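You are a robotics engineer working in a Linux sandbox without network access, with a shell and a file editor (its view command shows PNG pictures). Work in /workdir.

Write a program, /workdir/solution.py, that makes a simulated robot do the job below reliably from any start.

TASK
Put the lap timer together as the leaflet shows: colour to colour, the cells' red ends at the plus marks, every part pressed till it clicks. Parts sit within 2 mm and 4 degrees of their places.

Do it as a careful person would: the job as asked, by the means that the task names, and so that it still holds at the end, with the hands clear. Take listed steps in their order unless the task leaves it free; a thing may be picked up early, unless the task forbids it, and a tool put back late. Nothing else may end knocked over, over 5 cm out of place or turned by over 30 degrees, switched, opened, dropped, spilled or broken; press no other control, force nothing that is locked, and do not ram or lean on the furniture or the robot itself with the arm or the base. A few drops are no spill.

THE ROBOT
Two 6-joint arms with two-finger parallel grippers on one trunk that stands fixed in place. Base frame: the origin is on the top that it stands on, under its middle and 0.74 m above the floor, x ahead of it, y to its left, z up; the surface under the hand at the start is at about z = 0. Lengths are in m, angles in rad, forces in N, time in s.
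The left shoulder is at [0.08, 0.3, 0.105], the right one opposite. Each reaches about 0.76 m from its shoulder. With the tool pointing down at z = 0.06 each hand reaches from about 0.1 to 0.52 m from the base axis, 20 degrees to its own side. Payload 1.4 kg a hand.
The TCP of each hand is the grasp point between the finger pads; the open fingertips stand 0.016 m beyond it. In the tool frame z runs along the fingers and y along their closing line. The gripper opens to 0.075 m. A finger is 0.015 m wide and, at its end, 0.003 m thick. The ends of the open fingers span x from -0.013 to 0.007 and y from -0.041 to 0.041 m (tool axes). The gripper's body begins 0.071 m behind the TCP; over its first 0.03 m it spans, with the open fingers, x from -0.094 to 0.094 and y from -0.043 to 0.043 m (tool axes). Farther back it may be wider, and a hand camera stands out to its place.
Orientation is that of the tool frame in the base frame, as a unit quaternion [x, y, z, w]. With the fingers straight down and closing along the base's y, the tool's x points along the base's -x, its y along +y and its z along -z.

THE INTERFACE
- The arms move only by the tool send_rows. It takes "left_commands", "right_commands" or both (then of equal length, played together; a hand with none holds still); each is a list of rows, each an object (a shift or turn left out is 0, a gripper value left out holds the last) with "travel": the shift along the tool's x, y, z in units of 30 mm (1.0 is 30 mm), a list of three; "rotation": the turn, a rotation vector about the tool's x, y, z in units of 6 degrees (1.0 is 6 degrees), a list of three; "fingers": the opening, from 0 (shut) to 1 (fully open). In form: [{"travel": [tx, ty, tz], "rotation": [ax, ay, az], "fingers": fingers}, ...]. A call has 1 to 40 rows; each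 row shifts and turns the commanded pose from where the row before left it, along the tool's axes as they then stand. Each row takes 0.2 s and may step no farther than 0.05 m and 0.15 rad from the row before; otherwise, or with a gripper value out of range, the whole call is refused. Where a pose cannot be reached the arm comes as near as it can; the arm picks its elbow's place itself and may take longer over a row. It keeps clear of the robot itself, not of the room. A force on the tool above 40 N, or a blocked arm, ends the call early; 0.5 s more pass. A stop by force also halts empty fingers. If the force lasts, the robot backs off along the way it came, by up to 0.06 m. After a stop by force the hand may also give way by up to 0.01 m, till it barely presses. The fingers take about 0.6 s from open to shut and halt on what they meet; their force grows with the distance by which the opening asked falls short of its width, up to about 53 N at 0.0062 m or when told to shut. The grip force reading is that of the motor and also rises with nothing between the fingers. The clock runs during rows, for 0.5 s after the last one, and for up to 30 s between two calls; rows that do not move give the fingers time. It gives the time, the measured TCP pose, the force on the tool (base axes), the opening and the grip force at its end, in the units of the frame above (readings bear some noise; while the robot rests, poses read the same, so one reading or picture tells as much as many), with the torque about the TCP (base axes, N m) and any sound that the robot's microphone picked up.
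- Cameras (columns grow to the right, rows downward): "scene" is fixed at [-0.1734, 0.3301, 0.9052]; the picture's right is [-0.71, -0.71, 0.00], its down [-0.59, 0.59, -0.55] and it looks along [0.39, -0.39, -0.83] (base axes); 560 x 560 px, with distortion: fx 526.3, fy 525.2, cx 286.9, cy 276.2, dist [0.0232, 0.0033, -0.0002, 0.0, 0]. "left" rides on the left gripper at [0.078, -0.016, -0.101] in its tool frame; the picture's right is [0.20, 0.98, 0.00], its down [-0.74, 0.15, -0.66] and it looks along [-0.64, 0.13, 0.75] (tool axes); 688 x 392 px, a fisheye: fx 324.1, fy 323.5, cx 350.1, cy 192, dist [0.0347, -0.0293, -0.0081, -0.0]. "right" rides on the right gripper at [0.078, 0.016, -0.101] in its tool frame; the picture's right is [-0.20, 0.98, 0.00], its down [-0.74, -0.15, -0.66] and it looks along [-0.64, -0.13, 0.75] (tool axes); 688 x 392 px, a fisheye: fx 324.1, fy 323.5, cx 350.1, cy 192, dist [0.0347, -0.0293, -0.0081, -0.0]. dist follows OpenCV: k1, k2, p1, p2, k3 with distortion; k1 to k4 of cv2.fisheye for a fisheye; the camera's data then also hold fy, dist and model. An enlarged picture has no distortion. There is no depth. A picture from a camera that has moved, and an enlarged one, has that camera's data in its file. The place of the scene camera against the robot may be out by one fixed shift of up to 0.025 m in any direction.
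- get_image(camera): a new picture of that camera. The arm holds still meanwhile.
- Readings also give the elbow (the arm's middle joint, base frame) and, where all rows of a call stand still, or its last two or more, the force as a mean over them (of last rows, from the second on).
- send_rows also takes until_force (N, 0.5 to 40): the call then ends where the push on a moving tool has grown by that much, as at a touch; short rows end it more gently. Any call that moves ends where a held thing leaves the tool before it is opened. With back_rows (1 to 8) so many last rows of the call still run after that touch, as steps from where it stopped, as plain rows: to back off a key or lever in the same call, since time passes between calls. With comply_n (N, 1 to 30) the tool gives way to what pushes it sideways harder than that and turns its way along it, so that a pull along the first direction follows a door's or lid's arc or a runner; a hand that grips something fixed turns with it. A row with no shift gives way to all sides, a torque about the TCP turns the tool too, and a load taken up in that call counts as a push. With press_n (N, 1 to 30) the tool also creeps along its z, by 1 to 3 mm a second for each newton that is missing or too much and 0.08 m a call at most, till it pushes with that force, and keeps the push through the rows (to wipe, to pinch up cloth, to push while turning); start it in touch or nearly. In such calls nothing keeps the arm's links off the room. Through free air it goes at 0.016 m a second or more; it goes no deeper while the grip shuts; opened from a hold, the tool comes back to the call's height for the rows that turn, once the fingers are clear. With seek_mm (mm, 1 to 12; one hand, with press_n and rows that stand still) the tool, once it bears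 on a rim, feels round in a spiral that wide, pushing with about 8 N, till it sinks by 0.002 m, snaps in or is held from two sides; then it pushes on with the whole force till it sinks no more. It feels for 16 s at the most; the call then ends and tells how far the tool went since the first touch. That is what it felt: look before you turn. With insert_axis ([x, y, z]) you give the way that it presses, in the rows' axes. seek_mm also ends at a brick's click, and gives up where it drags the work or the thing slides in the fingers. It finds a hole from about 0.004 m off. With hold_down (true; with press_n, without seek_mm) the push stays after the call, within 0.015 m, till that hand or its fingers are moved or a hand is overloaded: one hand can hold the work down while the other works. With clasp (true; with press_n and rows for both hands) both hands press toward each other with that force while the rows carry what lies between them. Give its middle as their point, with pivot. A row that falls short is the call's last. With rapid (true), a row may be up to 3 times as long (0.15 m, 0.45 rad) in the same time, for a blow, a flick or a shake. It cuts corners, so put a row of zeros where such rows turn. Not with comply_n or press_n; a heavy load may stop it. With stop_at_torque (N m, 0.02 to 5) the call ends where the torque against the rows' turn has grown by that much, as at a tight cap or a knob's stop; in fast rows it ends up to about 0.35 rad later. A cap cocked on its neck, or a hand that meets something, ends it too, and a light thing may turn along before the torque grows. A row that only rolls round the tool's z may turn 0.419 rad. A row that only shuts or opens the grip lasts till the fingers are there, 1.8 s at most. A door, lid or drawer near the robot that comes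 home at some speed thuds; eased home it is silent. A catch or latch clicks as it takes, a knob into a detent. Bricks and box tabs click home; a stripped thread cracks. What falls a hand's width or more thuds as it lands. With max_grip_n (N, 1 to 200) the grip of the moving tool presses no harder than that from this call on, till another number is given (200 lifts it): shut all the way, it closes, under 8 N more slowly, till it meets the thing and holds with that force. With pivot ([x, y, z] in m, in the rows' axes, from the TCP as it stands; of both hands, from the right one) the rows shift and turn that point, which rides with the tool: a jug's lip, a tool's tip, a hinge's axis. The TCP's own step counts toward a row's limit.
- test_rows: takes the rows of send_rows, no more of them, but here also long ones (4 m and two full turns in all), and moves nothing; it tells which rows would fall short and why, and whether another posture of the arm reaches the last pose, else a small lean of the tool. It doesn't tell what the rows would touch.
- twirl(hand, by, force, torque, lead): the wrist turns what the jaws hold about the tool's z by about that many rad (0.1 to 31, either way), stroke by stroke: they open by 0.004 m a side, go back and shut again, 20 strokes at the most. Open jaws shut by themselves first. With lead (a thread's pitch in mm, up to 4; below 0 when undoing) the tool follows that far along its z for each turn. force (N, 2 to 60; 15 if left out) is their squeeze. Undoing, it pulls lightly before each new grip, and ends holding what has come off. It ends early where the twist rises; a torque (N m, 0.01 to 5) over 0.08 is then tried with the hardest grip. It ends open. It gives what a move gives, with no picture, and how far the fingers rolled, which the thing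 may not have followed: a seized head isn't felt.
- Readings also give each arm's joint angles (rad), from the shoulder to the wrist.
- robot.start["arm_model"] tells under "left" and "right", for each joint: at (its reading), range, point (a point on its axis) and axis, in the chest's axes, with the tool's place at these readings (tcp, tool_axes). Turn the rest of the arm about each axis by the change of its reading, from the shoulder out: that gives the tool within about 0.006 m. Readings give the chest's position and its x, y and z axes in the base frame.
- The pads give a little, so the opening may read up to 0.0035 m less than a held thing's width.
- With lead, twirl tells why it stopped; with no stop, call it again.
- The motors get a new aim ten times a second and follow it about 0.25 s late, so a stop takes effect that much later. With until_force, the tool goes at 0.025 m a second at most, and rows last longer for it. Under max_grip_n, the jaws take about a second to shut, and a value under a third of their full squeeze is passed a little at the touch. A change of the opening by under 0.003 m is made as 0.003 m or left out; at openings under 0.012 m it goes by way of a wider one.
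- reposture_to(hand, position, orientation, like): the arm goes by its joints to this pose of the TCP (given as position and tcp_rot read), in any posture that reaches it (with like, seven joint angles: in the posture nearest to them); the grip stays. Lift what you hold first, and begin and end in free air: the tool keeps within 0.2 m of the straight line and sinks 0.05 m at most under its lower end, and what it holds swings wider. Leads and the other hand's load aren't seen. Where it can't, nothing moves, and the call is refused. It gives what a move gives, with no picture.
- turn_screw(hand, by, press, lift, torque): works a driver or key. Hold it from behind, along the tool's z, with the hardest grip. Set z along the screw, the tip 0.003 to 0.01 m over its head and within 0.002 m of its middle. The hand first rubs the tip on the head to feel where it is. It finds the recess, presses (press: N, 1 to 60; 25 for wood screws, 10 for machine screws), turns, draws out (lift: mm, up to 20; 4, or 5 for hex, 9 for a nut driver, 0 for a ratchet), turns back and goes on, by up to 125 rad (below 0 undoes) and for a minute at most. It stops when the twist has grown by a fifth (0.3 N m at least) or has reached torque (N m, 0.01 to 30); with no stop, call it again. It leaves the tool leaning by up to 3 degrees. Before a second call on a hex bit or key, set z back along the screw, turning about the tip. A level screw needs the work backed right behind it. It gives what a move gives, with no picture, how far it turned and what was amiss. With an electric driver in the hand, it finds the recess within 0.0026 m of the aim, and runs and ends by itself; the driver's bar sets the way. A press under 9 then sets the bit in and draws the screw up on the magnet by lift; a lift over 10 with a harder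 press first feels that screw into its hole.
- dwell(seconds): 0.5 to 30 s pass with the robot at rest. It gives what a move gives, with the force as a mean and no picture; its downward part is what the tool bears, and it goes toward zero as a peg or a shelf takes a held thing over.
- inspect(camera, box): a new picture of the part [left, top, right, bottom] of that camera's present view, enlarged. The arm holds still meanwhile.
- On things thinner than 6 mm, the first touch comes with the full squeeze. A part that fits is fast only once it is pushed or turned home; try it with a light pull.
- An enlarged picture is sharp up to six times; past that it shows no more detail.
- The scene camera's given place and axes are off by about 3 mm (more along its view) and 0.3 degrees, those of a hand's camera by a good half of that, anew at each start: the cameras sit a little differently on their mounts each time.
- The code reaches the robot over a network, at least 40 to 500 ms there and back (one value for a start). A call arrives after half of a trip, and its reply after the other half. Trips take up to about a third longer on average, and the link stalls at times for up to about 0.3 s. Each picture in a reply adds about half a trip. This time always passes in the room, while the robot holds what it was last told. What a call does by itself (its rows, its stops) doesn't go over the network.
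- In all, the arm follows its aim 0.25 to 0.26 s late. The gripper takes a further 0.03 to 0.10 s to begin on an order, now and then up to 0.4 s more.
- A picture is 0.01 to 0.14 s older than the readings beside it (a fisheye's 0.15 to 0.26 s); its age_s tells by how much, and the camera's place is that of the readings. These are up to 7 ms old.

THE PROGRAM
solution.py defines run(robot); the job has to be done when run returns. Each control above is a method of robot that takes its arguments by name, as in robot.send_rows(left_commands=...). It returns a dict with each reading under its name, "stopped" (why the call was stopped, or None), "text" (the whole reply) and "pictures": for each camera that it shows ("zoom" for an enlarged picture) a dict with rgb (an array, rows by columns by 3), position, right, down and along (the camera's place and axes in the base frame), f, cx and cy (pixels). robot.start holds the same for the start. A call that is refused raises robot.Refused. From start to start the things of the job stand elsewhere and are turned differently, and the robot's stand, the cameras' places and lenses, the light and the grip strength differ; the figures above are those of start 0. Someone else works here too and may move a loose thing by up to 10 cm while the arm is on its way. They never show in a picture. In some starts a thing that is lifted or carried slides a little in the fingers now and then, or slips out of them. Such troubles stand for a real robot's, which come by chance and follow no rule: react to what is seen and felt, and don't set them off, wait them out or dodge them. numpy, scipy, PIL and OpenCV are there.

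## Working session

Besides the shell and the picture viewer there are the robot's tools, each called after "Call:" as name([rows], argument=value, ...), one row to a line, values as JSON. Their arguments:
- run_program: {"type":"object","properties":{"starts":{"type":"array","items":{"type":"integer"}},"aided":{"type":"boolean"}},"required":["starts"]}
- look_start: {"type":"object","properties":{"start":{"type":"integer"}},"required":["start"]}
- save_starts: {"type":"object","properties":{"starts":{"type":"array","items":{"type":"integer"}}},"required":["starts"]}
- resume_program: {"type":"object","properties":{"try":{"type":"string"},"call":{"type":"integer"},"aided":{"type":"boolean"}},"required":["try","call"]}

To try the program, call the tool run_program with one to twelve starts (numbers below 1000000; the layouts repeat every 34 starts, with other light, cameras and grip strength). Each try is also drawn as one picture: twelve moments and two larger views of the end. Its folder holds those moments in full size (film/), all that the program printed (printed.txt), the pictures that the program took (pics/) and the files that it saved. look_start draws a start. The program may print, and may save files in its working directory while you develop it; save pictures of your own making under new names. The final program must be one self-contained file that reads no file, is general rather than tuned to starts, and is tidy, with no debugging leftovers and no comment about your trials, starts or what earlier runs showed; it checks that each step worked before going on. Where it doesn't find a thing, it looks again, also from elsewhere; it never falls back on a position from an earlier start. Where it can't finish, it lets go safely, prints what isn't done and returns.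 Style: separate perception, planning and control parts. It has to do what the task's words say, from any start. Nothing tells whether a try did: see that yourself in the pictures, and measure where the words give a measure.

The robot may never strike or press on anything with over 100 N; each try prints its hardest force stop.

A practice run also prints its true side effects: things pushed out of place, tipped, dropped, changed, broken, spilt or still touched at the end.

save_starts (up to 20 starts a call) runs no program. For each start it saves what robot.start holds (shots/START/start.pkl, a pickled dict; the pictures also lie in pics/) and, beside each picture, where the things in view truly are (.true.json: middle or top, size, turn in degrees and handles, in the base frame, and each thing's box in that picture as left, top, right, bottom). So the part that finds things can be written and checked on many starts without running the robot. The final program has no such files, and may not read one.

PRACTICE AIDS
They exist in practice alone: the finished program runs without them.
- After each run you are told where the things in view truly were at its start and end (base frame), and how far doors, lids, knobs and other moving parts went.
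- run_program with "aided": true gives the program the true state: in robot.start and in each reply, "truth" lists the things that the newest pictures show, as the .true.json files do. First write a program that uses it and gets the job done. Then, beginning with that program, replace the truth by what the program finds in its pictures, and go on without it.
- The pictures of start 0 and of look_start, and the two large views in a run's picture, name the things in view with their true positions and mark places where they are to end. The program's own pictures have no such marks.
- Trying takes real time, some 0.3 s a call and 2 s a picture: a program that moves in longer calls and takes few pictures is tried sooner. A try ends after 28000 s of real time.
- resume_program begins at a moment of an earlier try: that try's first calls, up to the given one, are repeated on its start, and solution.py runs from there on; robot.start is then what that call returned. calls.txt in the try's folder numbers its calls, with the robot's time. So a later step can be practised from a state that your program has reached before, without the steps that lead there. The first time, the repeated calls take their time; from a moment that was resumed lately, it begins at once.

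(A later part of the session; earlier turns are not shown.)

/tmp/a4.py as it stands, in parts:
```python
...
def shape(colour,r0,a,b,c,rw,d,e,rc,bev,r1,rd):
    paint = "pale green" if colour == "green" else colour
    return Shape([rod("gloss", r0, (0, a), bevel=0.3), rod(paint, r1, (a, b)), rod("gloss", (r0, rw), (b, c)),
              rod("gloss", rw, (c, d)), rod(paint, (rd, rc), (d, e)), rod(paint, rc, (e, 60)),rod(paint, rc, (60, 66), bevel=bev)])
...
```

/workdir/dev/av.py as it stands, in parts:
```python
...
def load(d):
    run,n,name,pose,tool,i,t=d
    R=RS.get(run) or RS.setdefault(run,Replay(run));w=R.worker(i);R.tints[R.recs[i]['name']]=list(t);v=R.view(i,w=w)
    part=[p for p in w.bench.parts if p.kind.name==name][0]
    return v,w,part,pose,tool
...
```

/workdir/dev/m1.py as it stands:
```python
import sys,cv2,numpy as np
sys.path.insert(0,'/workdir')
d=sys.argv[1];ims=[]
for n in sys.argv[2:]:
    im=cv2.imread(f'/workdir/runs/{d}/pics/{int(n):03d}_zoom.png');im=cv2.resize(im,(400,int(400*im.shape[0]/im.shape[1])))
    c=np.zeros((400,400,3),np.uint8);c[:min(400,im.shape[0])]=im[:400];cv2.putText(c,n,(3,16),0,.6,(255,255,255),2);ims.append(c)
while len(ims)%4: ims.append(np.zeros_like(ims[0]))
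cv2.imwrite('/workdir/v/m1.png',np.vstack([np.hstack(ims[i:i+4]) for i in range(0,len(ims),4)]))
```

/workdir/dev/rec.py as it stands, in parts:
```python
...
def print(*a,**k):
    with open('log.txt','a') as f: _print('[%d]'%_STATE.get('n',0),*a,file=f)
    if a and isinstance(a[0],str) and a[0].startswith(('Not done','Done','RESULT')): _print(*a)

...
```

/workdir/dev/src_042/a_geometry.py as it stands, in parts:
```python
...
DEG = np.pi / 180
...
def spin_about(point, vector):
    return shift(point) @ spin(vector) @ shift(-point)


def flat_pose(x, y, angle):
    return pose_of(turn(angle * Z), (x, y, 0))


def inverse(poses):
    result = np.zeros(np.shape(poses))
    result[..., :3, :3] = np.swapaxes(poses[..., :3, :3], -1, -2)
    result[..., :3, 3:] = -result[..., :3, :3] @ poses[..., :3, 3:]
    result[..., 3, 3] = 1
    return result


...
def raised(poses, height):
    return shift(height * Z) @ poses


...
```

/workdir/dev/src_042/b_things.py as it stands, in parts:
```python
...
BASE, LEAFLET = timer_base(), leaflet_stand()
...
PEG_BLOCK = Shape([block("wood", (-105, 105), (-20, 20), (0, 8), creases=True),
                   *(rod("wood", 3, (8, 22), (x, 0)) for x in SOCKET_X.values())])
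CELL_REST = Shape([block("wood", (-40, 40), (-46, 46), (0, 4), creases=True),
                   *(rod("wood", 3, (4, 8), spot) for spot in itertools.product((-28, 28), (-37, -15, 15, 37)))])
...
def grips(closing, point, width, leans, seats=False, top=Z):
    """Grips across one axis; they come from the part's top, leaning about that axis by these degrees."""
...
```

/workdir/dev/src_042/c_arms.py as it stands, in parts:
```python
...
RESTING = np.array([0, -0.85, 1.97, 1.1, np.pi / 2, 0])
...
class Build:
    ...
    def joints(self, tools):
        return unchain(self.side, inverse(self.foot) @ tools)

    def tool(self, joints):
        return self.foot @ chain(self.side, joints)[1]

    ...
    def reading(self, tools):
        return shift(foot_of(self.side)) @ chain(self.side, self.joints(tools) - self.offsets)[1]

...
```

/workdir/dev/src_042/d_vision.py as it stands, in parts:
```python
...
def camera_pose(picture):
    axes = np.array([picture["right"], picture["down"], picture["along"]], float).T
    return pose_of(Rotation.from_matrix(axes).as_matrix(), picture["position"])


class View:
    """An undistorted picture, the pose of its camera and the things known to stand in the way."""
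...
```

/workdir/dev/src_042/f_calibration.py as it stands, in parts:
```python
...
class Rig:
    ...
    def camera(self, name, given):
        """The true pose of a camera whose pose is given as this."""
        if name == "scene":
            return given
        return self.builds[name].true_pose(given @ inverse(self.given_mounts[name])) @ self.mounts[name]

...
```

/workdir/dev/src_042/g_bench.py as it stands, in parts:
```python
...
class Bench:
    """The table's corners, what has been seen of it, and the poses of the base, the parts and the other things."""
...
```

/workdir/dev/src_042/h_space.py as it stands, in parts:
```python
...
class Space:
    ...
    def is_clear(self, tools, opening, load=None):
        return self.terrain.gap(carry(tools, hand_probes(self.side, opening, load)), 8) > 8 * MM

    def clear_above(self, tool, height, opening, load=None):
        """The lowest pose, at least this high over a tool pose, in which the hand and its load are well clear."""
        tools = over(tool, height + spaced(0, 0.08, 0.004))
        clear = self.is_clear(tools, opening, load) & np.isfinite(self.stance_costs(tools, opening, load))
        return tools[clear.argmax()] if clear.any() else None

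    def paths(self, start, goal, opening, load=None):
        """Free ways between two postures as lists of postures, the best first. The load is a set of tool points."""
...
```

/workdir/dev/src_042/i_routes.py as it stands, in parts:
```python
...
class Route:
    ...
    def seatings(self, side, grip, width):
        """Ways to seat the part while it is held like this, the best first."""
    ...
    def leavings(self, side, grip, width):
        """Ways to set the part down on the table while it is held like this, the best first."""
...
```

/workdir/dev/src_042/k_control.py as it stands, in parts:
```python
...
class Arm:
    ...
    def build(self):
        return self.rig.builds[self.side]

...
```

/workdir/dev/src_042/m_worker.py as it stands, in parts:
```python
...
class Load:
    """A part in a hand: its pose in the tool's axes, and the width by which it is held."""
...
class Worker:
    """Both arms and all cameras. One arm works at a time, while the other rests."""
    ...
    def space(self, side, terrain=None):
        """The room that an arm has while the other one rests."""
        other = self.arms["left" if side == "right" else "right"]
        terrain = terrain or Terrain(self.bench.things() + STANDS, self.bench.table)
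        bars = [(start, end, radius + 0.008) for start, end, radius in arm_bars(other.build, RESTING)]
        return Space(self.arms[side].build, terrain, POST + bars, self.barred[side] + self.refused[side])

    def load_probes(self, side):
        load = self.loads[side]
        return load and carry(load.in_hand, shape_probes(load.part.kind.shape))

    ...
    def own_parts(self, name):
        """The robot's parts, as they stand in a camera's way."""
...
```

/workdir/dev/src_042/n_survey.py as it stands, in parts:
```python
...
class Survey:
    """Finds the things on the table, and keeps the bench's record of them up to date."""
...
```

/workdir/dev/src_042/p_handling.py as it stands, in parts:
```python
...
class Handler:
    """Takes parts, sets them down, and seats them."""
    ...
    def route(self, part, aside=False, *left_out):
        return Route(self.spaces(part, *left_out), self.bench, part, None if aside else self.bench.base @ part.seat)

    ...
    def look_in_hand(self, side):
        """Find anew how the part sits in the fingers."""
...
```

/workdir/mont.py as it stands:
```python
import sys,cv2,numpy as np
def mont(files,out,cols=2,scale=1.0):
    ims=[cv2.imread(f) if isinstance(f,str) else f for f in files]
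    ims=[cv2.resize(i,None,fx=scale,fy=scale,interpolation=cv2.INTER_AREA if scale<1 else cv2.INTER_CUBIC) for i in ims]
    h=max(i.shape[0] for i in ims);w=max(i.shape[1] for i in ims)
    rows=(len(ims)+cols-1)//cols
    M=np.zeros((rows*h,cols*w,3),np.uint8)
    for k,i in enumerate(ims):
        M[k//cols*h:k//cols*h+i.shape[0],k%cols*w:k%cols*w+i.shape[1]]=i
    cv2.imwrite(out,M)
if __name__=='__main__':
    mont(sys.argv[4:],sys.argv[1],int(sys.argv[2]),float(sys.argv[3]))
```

View /workdir/runs/042_start204/film.png

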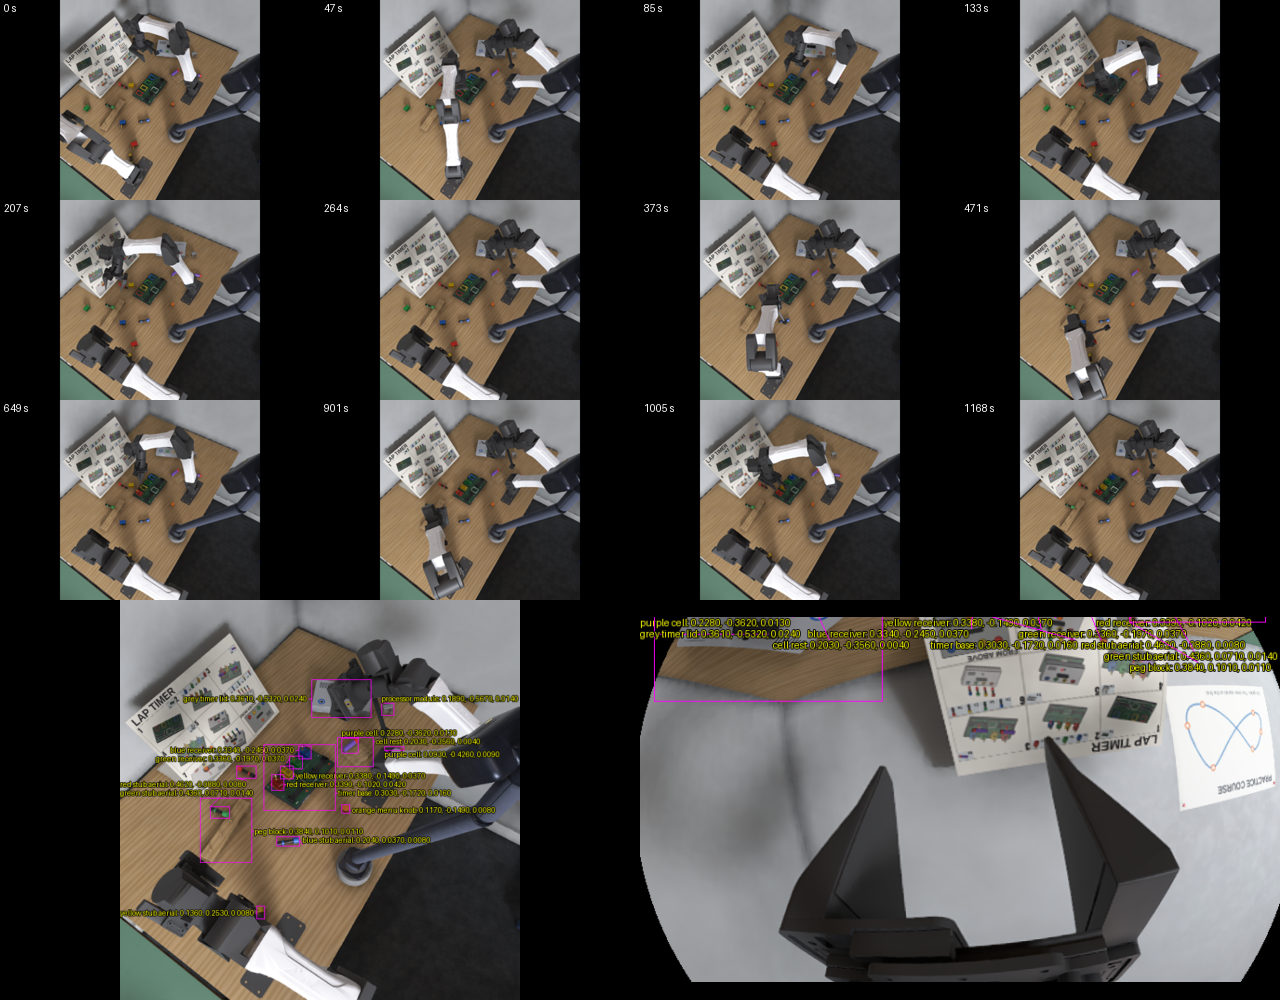

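```bash
cd /workdir; python dev/m1.py 042_start204 367 377 381 382 385 400 411 423 434 439 440 442 453 464 480 481 484 487 491 497 502 503
```

```text
(no output)
```

View /workdir/v/m1.png

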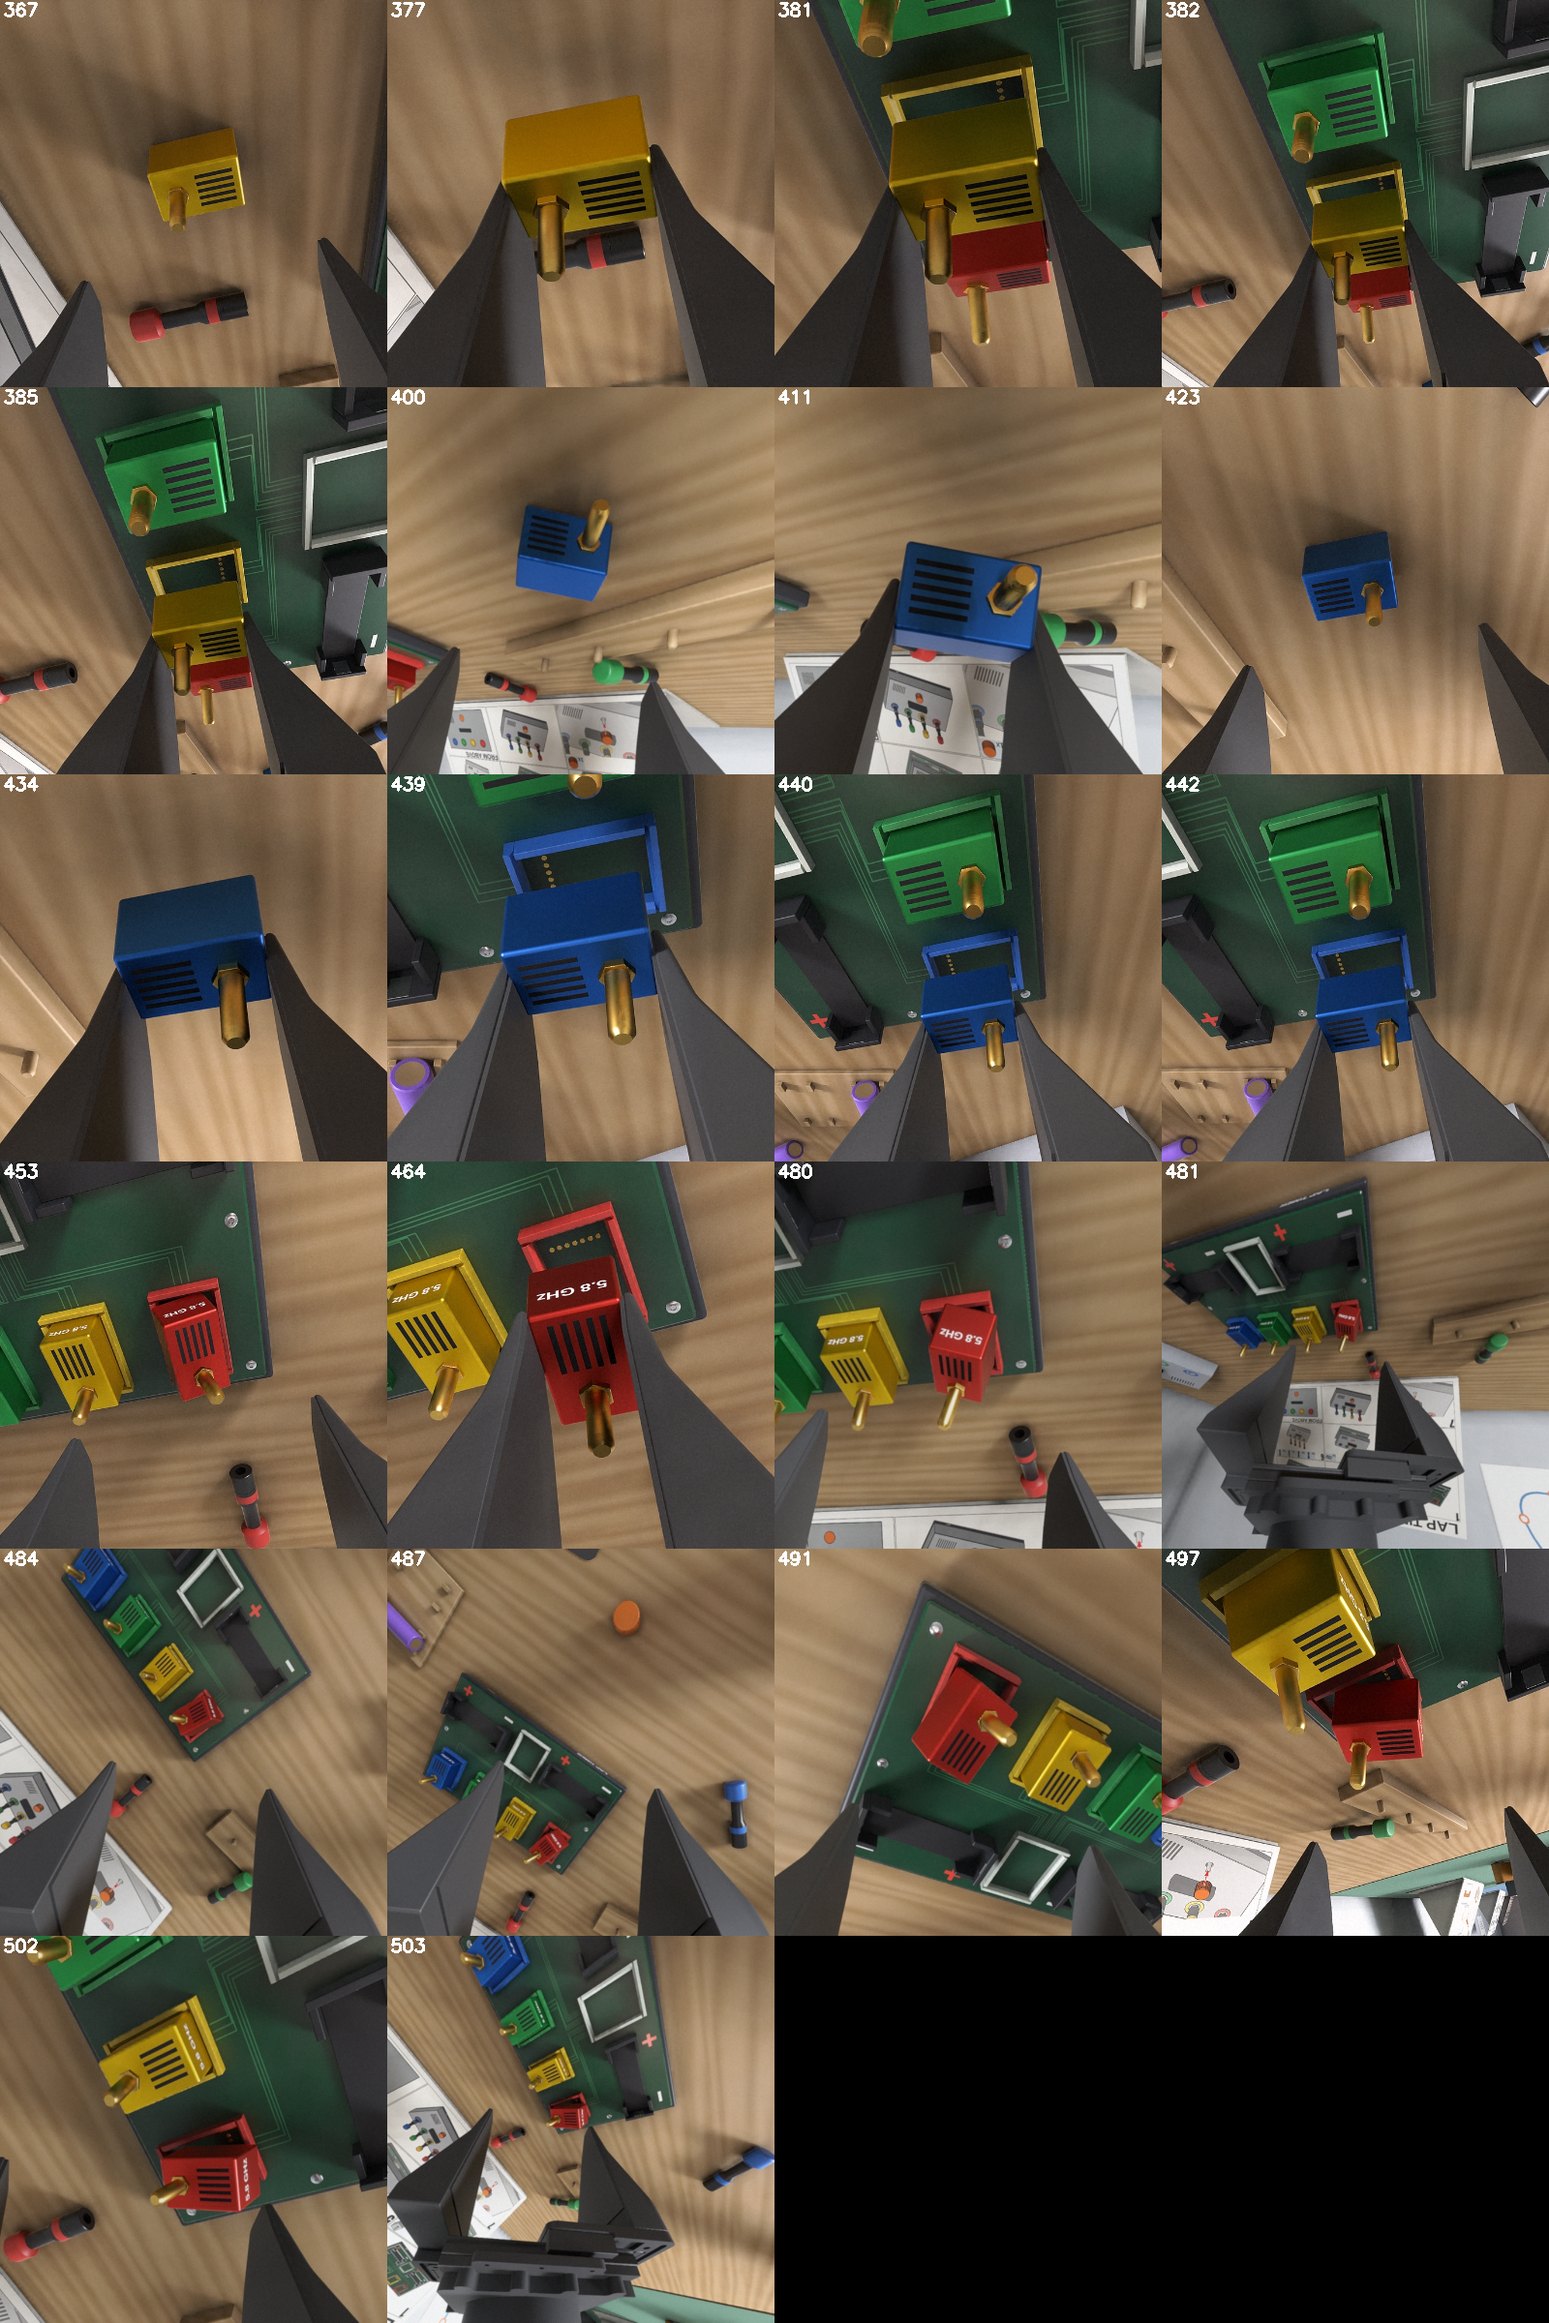

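```bash
cd /workdir; python dev/m1.py 042_start204 168 174 175 190 201 212 222 235 246 250 251 269 282 288 301 307; awk '$1>=205 && $1<=262 || $1>=398 && $1<=432 {printf "%s:%s:%s ", $1,$2, substr($4,1,4)}' runs/042_start204/calls.txt
```

```text
205:562.4:send 206:564.7:send 207:565.1:insp 208:567.1:test 209:572.7:send 210:573.1:test 211:573.5:insp 212:574.6:insp 213:576.7:send 214:578.0:send 215:579.4:send 216:580.7:send 217:582.2:send 218:599.8:send 219:602.3:send 220:604.8:send 221:607.3:send 222:608.6:send 223:611.4:send 224:613.2:send 225:613.9:test 226:619.0:send 227:619.4:test 228:619.8:insp 229:621.8:send 230:623.1:send 231:624.4:send 232:626.7:send 233:629.3:send 234:631.8:send 235:634.3:send 236:637.1:send 237:639.2:send 238:639.6:test 239:643.1:send 240:644.7:send 241:645.1:insp 242:649.3:send 243:650.0:test 244:656.4:send 245:656.8:test 246:657.2:insp 247:659.2:send 248:660.5:send 249:661.9:send 250:664.0:send 251:666.6:send 252:669.1:send 253:671.7:send 254:674.4:send 255:677.1:send 256:677.6:test 257:681.3:send 258:682.8:send 259:683.2:insp 260:688.0:send 261:688.7:test 262:691.4:send 398:984.1:send 399:985.5:send 400:988.2:send 401:989.5:test 402:994.0:send 403:995.3:send 404:995.8:insp 405:1004.7:send 406:1005.1:test 407:1007.5:send 408:1009.0:send 409:1010.6:send 410:1011.9:send 411:1014.2:send 412:1015.5:send 413:1017.9:send 414:1018.3:insp 415:1026.8:send 416:1033.0:send 417:1039.7:send 418:1046.2:send 419:1052.8:send 420:1060.4:send 421:1063.5:send 422:1064.9:send 423:1067.6:send 424:1073.9:test 425:1077.4:send 426:1078.0:test 427:1082.4:send 428:1083.7:send 429:1084.1:insp 430:1087.7:insp 431:1093.8:test 432:1097.5:send 
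```

View /workdir/v/m1.png

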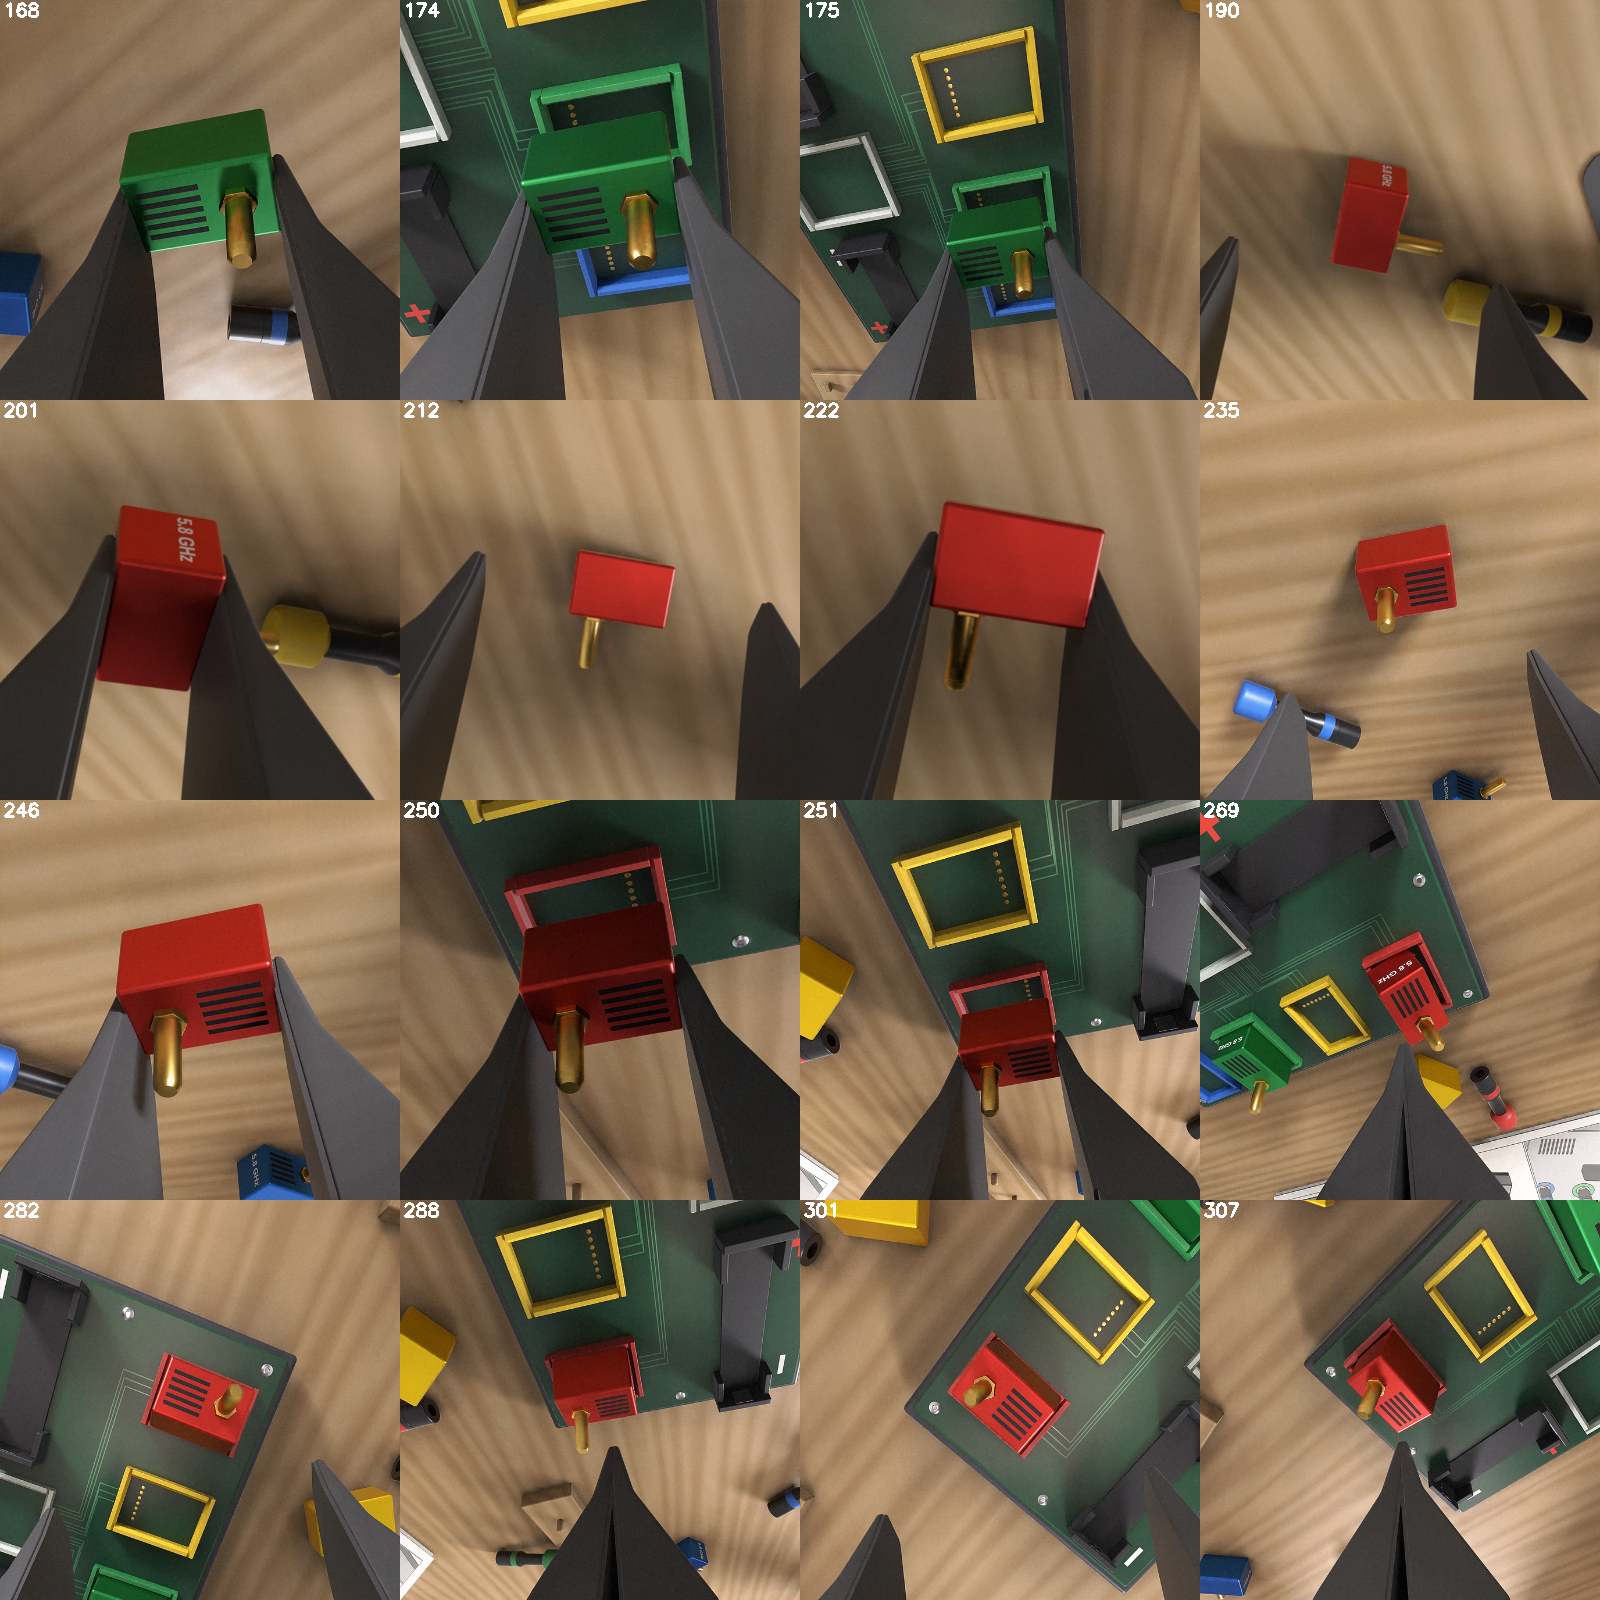

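```bash
cd /workdir; cat runs/042_start204/pics/464_zoom.json | head -c 900; echo; cat > dev/k14.py <<'E'
exec(open('/workdir/dev/eng.py').read())
np.set_printoptions(precision=3,suppress=True,linewidth=160)
d='/workdir/runs/042_start204/pics/'
def pic(n):
    j=json.load(open(d+n+'.json'));j['rgb']=cv2.imread(d+n+'.png')[:,:,::-1].copy();return j
print(pic('464_zoom').keys(),{k:v for k,v in pic('000_right').items() if k!='rgb'})
E
python dev/k14.py; ls -d runs/*_start0 runs/*_start34 runs/*_start68 runs/*_start102 2>/dev/null; ls shots | head -40 | tr '\n' ' '
```

```text
{"position": [0.2527, -0.0691, 0.1895], "right": [0.3399, 0.9402, -0.0212], "down": [0.7395, -0.2532, 0.6237], "along": [0.581, -0.2277, -0.7813], "f": 1060.6, "cx": 344.4, "cy": 410.2, "age_s": 0.223}
dict_keys(['position', 'right', 'down', 'along', 'f', 'cx', 'cy', 'age_s', 'rgb']) {'position': [0.3205, -0.2818, 0.2313], 'right': [0.204, 0.9789, 0.002], 'down': [0.74, -0.1556, 0.6544], 'along': [0.641, -0.1321, -0.7562], 'f': 324.1, 'cx': 350.1, 'cy': 192.0, 'fy': 323.5, 'dist': [0.0347, -0.0293, -0.0081, -0.0], 'model': 'fisheye', 'age_s': 0.22}
runs/006_start0
runs/012_start0
runs/013_start0
runs/020_start0
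runs/021_start0
runs/039_start0
0 1 10 11 12 13 14 15 16 17 18 19 2 20 21 22 23 24 25 26 27 28 29 3 30 31 32 33 34 35 36 37 38 39 4 5 6 7 8 9 
```

Call:
save_starts(starts=[204])

```text
shots/204: start.pkl, pics/000_scene.true.json, pics/000_right.true.json, pics/000_left.true.json
```

```bash
cd /workdir; cat > dev/k14.py <<'E'
exec(open('/workdir/dev/eng.py').read())
np.set_printoptions(precision=3,suppress=True,linewidth=160)
d='/workdir/runs/042_start204/pics/'
def pic(n):
    j=json.load(open(d+n+'.json'));j['rgb']=cv2.imread(d+n+'.png')[:,:,::-1].copy();return j
class Rb: 
    start=pickle.load(open('/workdir/shots/204/start.pkl','rb'))
    class Refused(Exception): pass
b=Bench();w=Worker(Rb,b);b.base=flat_pose(.3,-.17,-np.pi/2);b.table=np.array([[-.05,-.72],[.7,.55]])
for p in b.parts[1:4]: p.pose,p.state=b.base@p.seat,'seated'
b.fixtures={PEG_BLOCK:flat_pose(.384,.101,-84*DEG),CELL_REST:flat_pose(.203,-.356,-104*DEG),LEAFLET:flat_pose(.6,-.12,-np.pi/2)}
p=b.parts[0];p.pose=b.base@p.seat;p.state='held';p.troubles=4;p.takings=4
def setarm(side,tool):
    r=dict(w.link.readings);r[side+'_position']=tool[:3,3];r[side+'_tcp_rot']=Rotation.from_matrix(tool[:3,:3]).as_quat();w.link.readings=r;w.arms[side].aim=w.arms[side].reading()
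for n in('453','464','480'):
    T=camera_pose(pic(n+'_zoom'));print(n,T[:3,3],T[:3,2])
setarm('left',w.arms['left'].build.tool(RESTING))
h=Handler(w,Survey(w))
for tilt in (0,12,-12):
  for g in p.kind.grips[:10]:
    pose=spin_about(p.pose[:3,3],tilt*DEG*X)@raised(p.pose,.003 if tilt else 0);tool=raised(pose@g.pose,.035)
    if tool[0,0]>0: continue
    setarm('right',tool);w.loads['right']=Load(p,inverse(g.pose),g.width);t=time.time()
    r=h.route(p);S=r.seatings('right',g.pose,g.width);L=r.leavings('right',g.pose,g.width);sp=w.space('right');pr=w.load_probes('right')
    out=[]
    for m,ht in [(m,p.kind.entry+h.LEAD) for m in S[:1]]+[(m,.025) for m in L[:2]]:
        T=sp.clear_above(m.tool,ht,m.width,pr)
        out.append(None if T is None else len(list(itertools.islice(sp.paths(w.arms['right'].joints(),sp.build.joints(T),g.width,pr),1))))
    print(tilt,tool[:3,2],len(S),len(L),out,sp.is_clear(tool,.022,pr),round(time.time()-t,1))
E
python dev/k14.py
```

```text
453 [ 0.256 -0.084  0.202] [ 0.651 -0.114 -0.751]
464 [ 0.253 -0.069  0.19 ] [ 0.581 -0.228 -0.781]
480 [ 0.217 -0.055  0.175] [ 0.831 -0.3   -0.468]
0 [-0.342 -0.    -0.94 ] 0 40 [1, 1] True 4.2
0 [-0.174 -0.    -0.985] 1 40 [1, 1, 1] True 4.6
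0 [ 0.  0. -1.] 1 40 [1, 1, 1] True 3.8
0 [ 0.174  0.    -0.985] 1 40 [1, 1, 1] True 4.6
0 [ 0.342  0.    -0.94 ] 1 40 [1, 1, 1] True 4.5
12 [-0.342  0.195 -0.919] 0 40 [1, 1] True 3.5
12 [-0.174  0.205 -0.963] 1 40 [1, 1, 1] True 3.6
12 [ 0.     0.208 -0.978] 1 40 [1, 1, 1] True 3.4
12 [ 0.174  0.205 -0.963] 1 40 [1, 1, 1] True 3.8
12 [ 0.342  0.195 -0.919] 1 40 [1, 1, 1] True 3.3
-12 [-0.342 -0.195 -0.919] 0 40 [1, 1] True 3.2
-12 [-0.174 -0.205 -0.963] 1 40 [1, 1, 1] True 3.3
-12 [ 0.    -0.208 -0.978] 1 40 [1, 1, 1] True 3.6
-12 [ 0.174 -0.205 -0.963] 1 40 [1, 1, 1] True 4.7
-12 [ 0.342 -0.195 -0.919] 1 40 [1, 1, 1] True 4.3
```

```bash
cd /workdir; python - <<'E'
s=open('/workdir/dev/k14.py').read().split("for tilt in")[0]
s+='''
P=pic('464_zoom');tool=camera_pose(P)@inverse(w.rig.given_mounts['right']);print(tool)
setarm('right',tool)
for g in p.kind.grips[:10]:
    pose=tool@inverse(g.pose)
    if pose[0,1]<.5 or pose[2,2]<.9: continue
    w.loads['right']=L=Load(p,inverse(g.pose),g.width);v=View(P,w.rig.camera('right',camera_pose(P)),[],w.own_parts('right'));w.view=lambda *a:v
    t=time.time();print(pose[:3,2],end=' ');h.look_in_hand('right');print('   sure',L.sure,round(time.time()-t,1));grip=inverse(L.in_hand)
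    r=h.route(p);S=r.seatings('right',grip,g.width);LL=r.leavings('right',grip,g.width);sp=w.space('right');pr=w.load_probes('right');out=[]
    for m,ht in [(m,p.kind.entry+h.LEAD) for m in S[:1]]+[(m,.025) for m in LL[:2]]:
        T=sp.clear_above(m.tool,ht,m.width,pr)
        out.append(None if T is None else len(list(itertools.islice(sp.paths(w.arms['right'].joints(),sp.build.joints(T),g.width,pr),1))))
    print('   ',len(S),len(LL),out,sp.is_clear(tool,.022,pr),round(time.time()-t,1))
'''
open('/workdir/dev/k15.py','w').write(s)
E
python dev/k15.py; sed -n 412,426p runs/042_start204/calls.txt
```

```text
453 [ 0.256 -0.084  0.202] [ 0.651 -0.114 -0.751]
464 [ 0.253 -0.069  0.19 ] [ 0.581 -0.228 -0.781]
480 [ 0.217 -0.055  0.175] [ 0.831 -0.3   -0.468]
[[-0.989  0.143 -0.047  0.322]
 [ 0.143  0.99  -0.006 -0.097]
 [ 0.046 -0.013 -0.999  0.086]
 [ 0.     0.     0.     1.   ]]
[-0.294  0.055  0.954]    in hand 287 -180 q0.53 f0.79 [-2.1  1.3  2.5  0.5 18.2 -0.6]
   sure True 3.9
    1 40 [1, 1, 1] True 9.3
[-0.125  0.031  0.992]    in hand 311 -96 q0.56 f0.82 [-7.7  1.5  0.6  0.5  2.  -1.6]
   sure True 3.5
    1 40 [1, 1, 1] True 8.2
[0.047 0.006 0.999]    in hand 285 35 q0.51 f0.80 [-7.   1.5  0.8  0.2  1.9  0.1]
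   sure True 3.0
    1 40 [1, 1, 1] True 7.1
[ 0.218 -0.019  0.976]    in hand 266 16 q0.50 f0.81 [-12.3   1.9  -0.9   0.3 -13.9  -1.3]
   sure True 2.6
    1 40 [1, 1, 1] True 6.7
[ 0.382 -0.043  0.923]    in hand 229 -80 q0.43 f0.79 [-11.4   1.7   0.3   0.3 -14.5   0.1]
   sure False 3.3
    1 40 [1, 1, 1] True 7.2
412 1015.5 s send_rows
413 1017.9 s send_rows
414 1018.3 s inspect
415 1026.8 s send_rows
416 1033.0 s send_rows
417 1039.7 s send_rows
418 1046.2 s send_rows
419 1052.8 s send_rows
420 1060.4 s send_rows
421 1063.5 s send_rows
422 1064.9 s send_rows
423 1067.6 s send_rows
424 1073.9 s test_rows
425 1077.4 s send_rows
426 1078.0 s test_rows
```

```bash
cd /workdir && cmp solution.py dev/clean_042.py && echo same && wc -l solution.py && ls runs | tail -12 && cat dev/m1.py && ls runs/042_start196 runs/042_start196/film && ls runs/042_start196/pics | wc -l && cat runs/042_start196/printed.txt
```

```text
same
2666 solution.py
040_start194
041_start194
042_start196
042_start197
042_start198
042_start199
042_start200
042_start201
042_start202
042_start203
042_start204
042_start205
import sys,cv2,numpy as np
sys.path.insert(0,'/workdir')
d=sys.argv[1];ims=[]
for n in sys.argv[2:]:
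    im=cv2.imread(f'/workdir/runs/{d}/pics/{int(n):03d}_zoom.png');im=cv2.resize(im,(400,int(400*im.shape[0]/im.shape[1])))
    c=np.zeros((400,400,3),np.uint8);c[:min(400,im.shape[0])]=im[:400];cv2.putText(c,n,(3,16),0,.6,(255,255,255),2);ims.append(c)
while len(ims)%4: ims.append(np.zeros_like(ims[0]))
cv2.imwrite('/workdir/v/m1.png',np.vstack([np.hstack(ims[i:i+4]) for i in range(0,len(ims),4)]))
runs/042_start196:
calls.txt
film
film.png
pics
printed.txt
solution.py

runs/042_start196/film:
00_0s.png
01_44s.png
02_104s.png
03_157s.png
04_275s.png
05_383s.png
06_595s.png
07_826s.png
08_1027s.png
09_1218s.png
10_1504s.png
11_1708s.png
230
Done: every part has clicked home.
```

```bash
cd /workdir && grep -nE "open\(|pickle|np\.load|np\.save|imwrite|imread|truth|TODO|debug|DEBUG|start [0-9]|trial" solution.py | head -20; sed -n 1,60p solution.py
```

```text
"""Puts the lap timer together in the leaflet's order: receivers, cells, processor, lid, aerials, knob.

Perception fits models of the things to enlarged pictures, and learns the errors of the arms' readings from
sightings of the timer's base. Planning picks an arm and a grip for each part, sets the part down for a new grip
where it must, and finds free ways. Control moves the arms, and presses each part till it is heard to click.
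"""
import contextlib
import functools
import itertools

import cv2
import numpy as np
from scipy.optimize import least_squares
from scipy.spatial import ConvexHull
from scipy.spatial.transform import Rotation

cv2.setNumThreads(1)

MM = 1e-3
DEG = np.pi / 180
X, Y, Z = np.eye(3)


# ======================================================================================
# Geometry: poses are 4 x 4 matrices, lengths are in m unless a name or note says mm
# ======================================================================================

def turn(vector):
    return cv2.Rodrigues(np.asarray(vector, float))[0]


def turn_vector(rotation):
    return Rotation.from_matrix(rotation[:3, :3]).as_rotvec()


def pose_of(rotation=np.eye(3), position=(0, 0, 0)):
    pose = np.eye(4)
    pose[:3, :3], pose[:3, 3] = rotation, position
    return pose


def shift(vector):
    return pose_of(position=vector)


def spin(vector):
    return pose_of(turn(vector))


def spin_about(point, vector):
    return shift(point) @ spin(vector) @ shift(-point)


def flat_pose(x, y, angle):
    return pose_of(turn(angle * Z), (x, y, 0))


def inverse(poses):
    result = np.zeros(np.shape(poses))
    result[..., :3, :3] = np.swapaxes(poses[..., :3, :3], -1, -2)
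```

```bash
cd /workdir && for s in 196 197 198 199 200 201 202 203 205; do echo == $s; ls runs/042_start$s/film | tr '\n' ' '; echo; ls runs/042_start$s/pics | grep -c png; done; sed -n 1,200p runs/042_start196/calls.txt | cut -c1-200 | grep -n -i click | head -30; head -5 runs/042_start196/calls.txt | cut -c1-250
```

```text
== 196
00_0s.png 01_44s.png 02_104s.png 03_157s.png 04_275s.png 05_383s.png 06_595s.png 07_826s.png 08_1027s.png 09_1218s.png 10_1504s.png 11_1708s.png 
115
== 197
00_0s.png 01_59s.png 02_117s.png 03_203s.png 04_296s.png 05_460s.png 06_647s.png 07_940s.png 08_1099s.png 09_1355s.png 10_1585s.png 11_1971s.png 
145
== 198
00_0s.png 01_58s.png 02_110s.png 03_205s.png 04_290s.png 05_460s.png 06_637s.png 07_919s.png 08_1074s.png 09_1330s.png 10_1555s.png 11_1853s.png 
136
== 199
00_0s.png 01_40s.png 02_92s.png 03_179s.png 04_275s.png 05_399s.png 06_551s.png 07_766s.png 08_997s.png 09_1227s.png 10_1435s.png 11_1633s.png 
124
== 200
00_0s.png 01_50s.png 02_97s.png 03_156s.png 04_243s.png 05_350s.png 06_540s.png 07_748s.png 08_976s.png 09_1143s.png 10_1346s.png 11_1573s.png 
111
== 201
00_0s.png 01_64s.png 02_132s.png 03_193s.png 04_318s.png 05_498s.png 06_767s.png 07_1013s.png 08_1262s.png 09_1479s.png 10_1820s.png 11_2237s.png 
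161
== 202
00_0s.png 01_46s.png 02_90s.png 03_167s.png 04_250s.png 05_357s.png 06_507s.png 07_696s.png 08_909s.png 09_1118s.png 10_1308s.png 11_1471s.png 
111
== 203
00_0s.png 01_76s.png 02_118s.png 03_202s.png 04_291s.png 05_456s.png 06_634s.png 07_918s.png 08_1079s.png 09_1336s.png 10_1561s.png 11_1863s.png 
130
== 205
00_0s.png 01_44s.png 02_103s.png 03_164s.png 04_262s.png 05_371s.png 06_566s.png 07_782s.png 08_973s.png 09_1142s.png 10_1407s.png 11_1620s.png 
112
1 0.3 s test_rows
2 3.4 s send_rows
3 3.8 s test_rows
4 6.9 s send_rows
5 7.2 s inspect
```

```bash
cd /workdir && ls runs/042_start196/pics | head -8; cat runs/042_start196/pics/050_zoom.json; cat > dev/m2.py <<'E'
import sys,cv2,glob,numpy as np,os
d=sys.argv[1];a,b=int(sys.argv[2]),int(sys.argv[3]);ims=[]
for f in sorted(glob.glob(f'/workdir/runs/{d}/pics/*_zoom.png')):
    n=int(os.path.basename(f)[:3])
    if not a<=n<=b: continue
    im=cv2.imread(f);s=180/max(im.shape[:2]);im=cv2.resize(im,None,fx=s,fy=s,interpolation=cv2.INTER_AREA)
    c=np.zeros((180,180,3),np.uint8);c[:im.shape[0],:im.shape[1]]=im[:180,:180];cv2.putText(c,str(n),(3,16),0,.6,(255,255,255),2);ims.append(c)
while len(ims)%10: ims.append(np.zeros_like(ims[0]))
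cv2.imwrite('/workdir/v/m2.png',np.vstack([np.hstack(ims[i:i+10]) for i in range(0,len(ims),10)]))
E
python dev/m2.py 042_start196 20 99; grep -n "def " solution.py | sed -n 1,400p | grep -iE "lid|inspect|look|survey|check|seated|verify"
```

```text
000_left.json
000_left.png
000_right.json
000_right.png
000_scene.json
000_scene.png
006_zoom.json
006_zoom.png
242:    def __init__(self, solids):
308:def rod_contour(solid, eye, spacing):
413:    def __init__(self, name, solids, keys, ups, grips, entry, catch, button, placings=1, topple=0, round=False,
453:def lid():
879:def slide_onto(view, shape, pose, reach, others=(), choices=2):
1361:    def stamp(self, heights, solid, pose):
1619:    def survey_places(self):
1851:    def slide(self, goal, speed=0.5):
2148:    def check(self, view, part):
2220:    def __init__(self, worker, survey):
2345:    def look_in_hand(self, side):
2519:    def check_seat(self, part):cat: runs/042_start196/pics/050_zoom.json: No such file or directory
```

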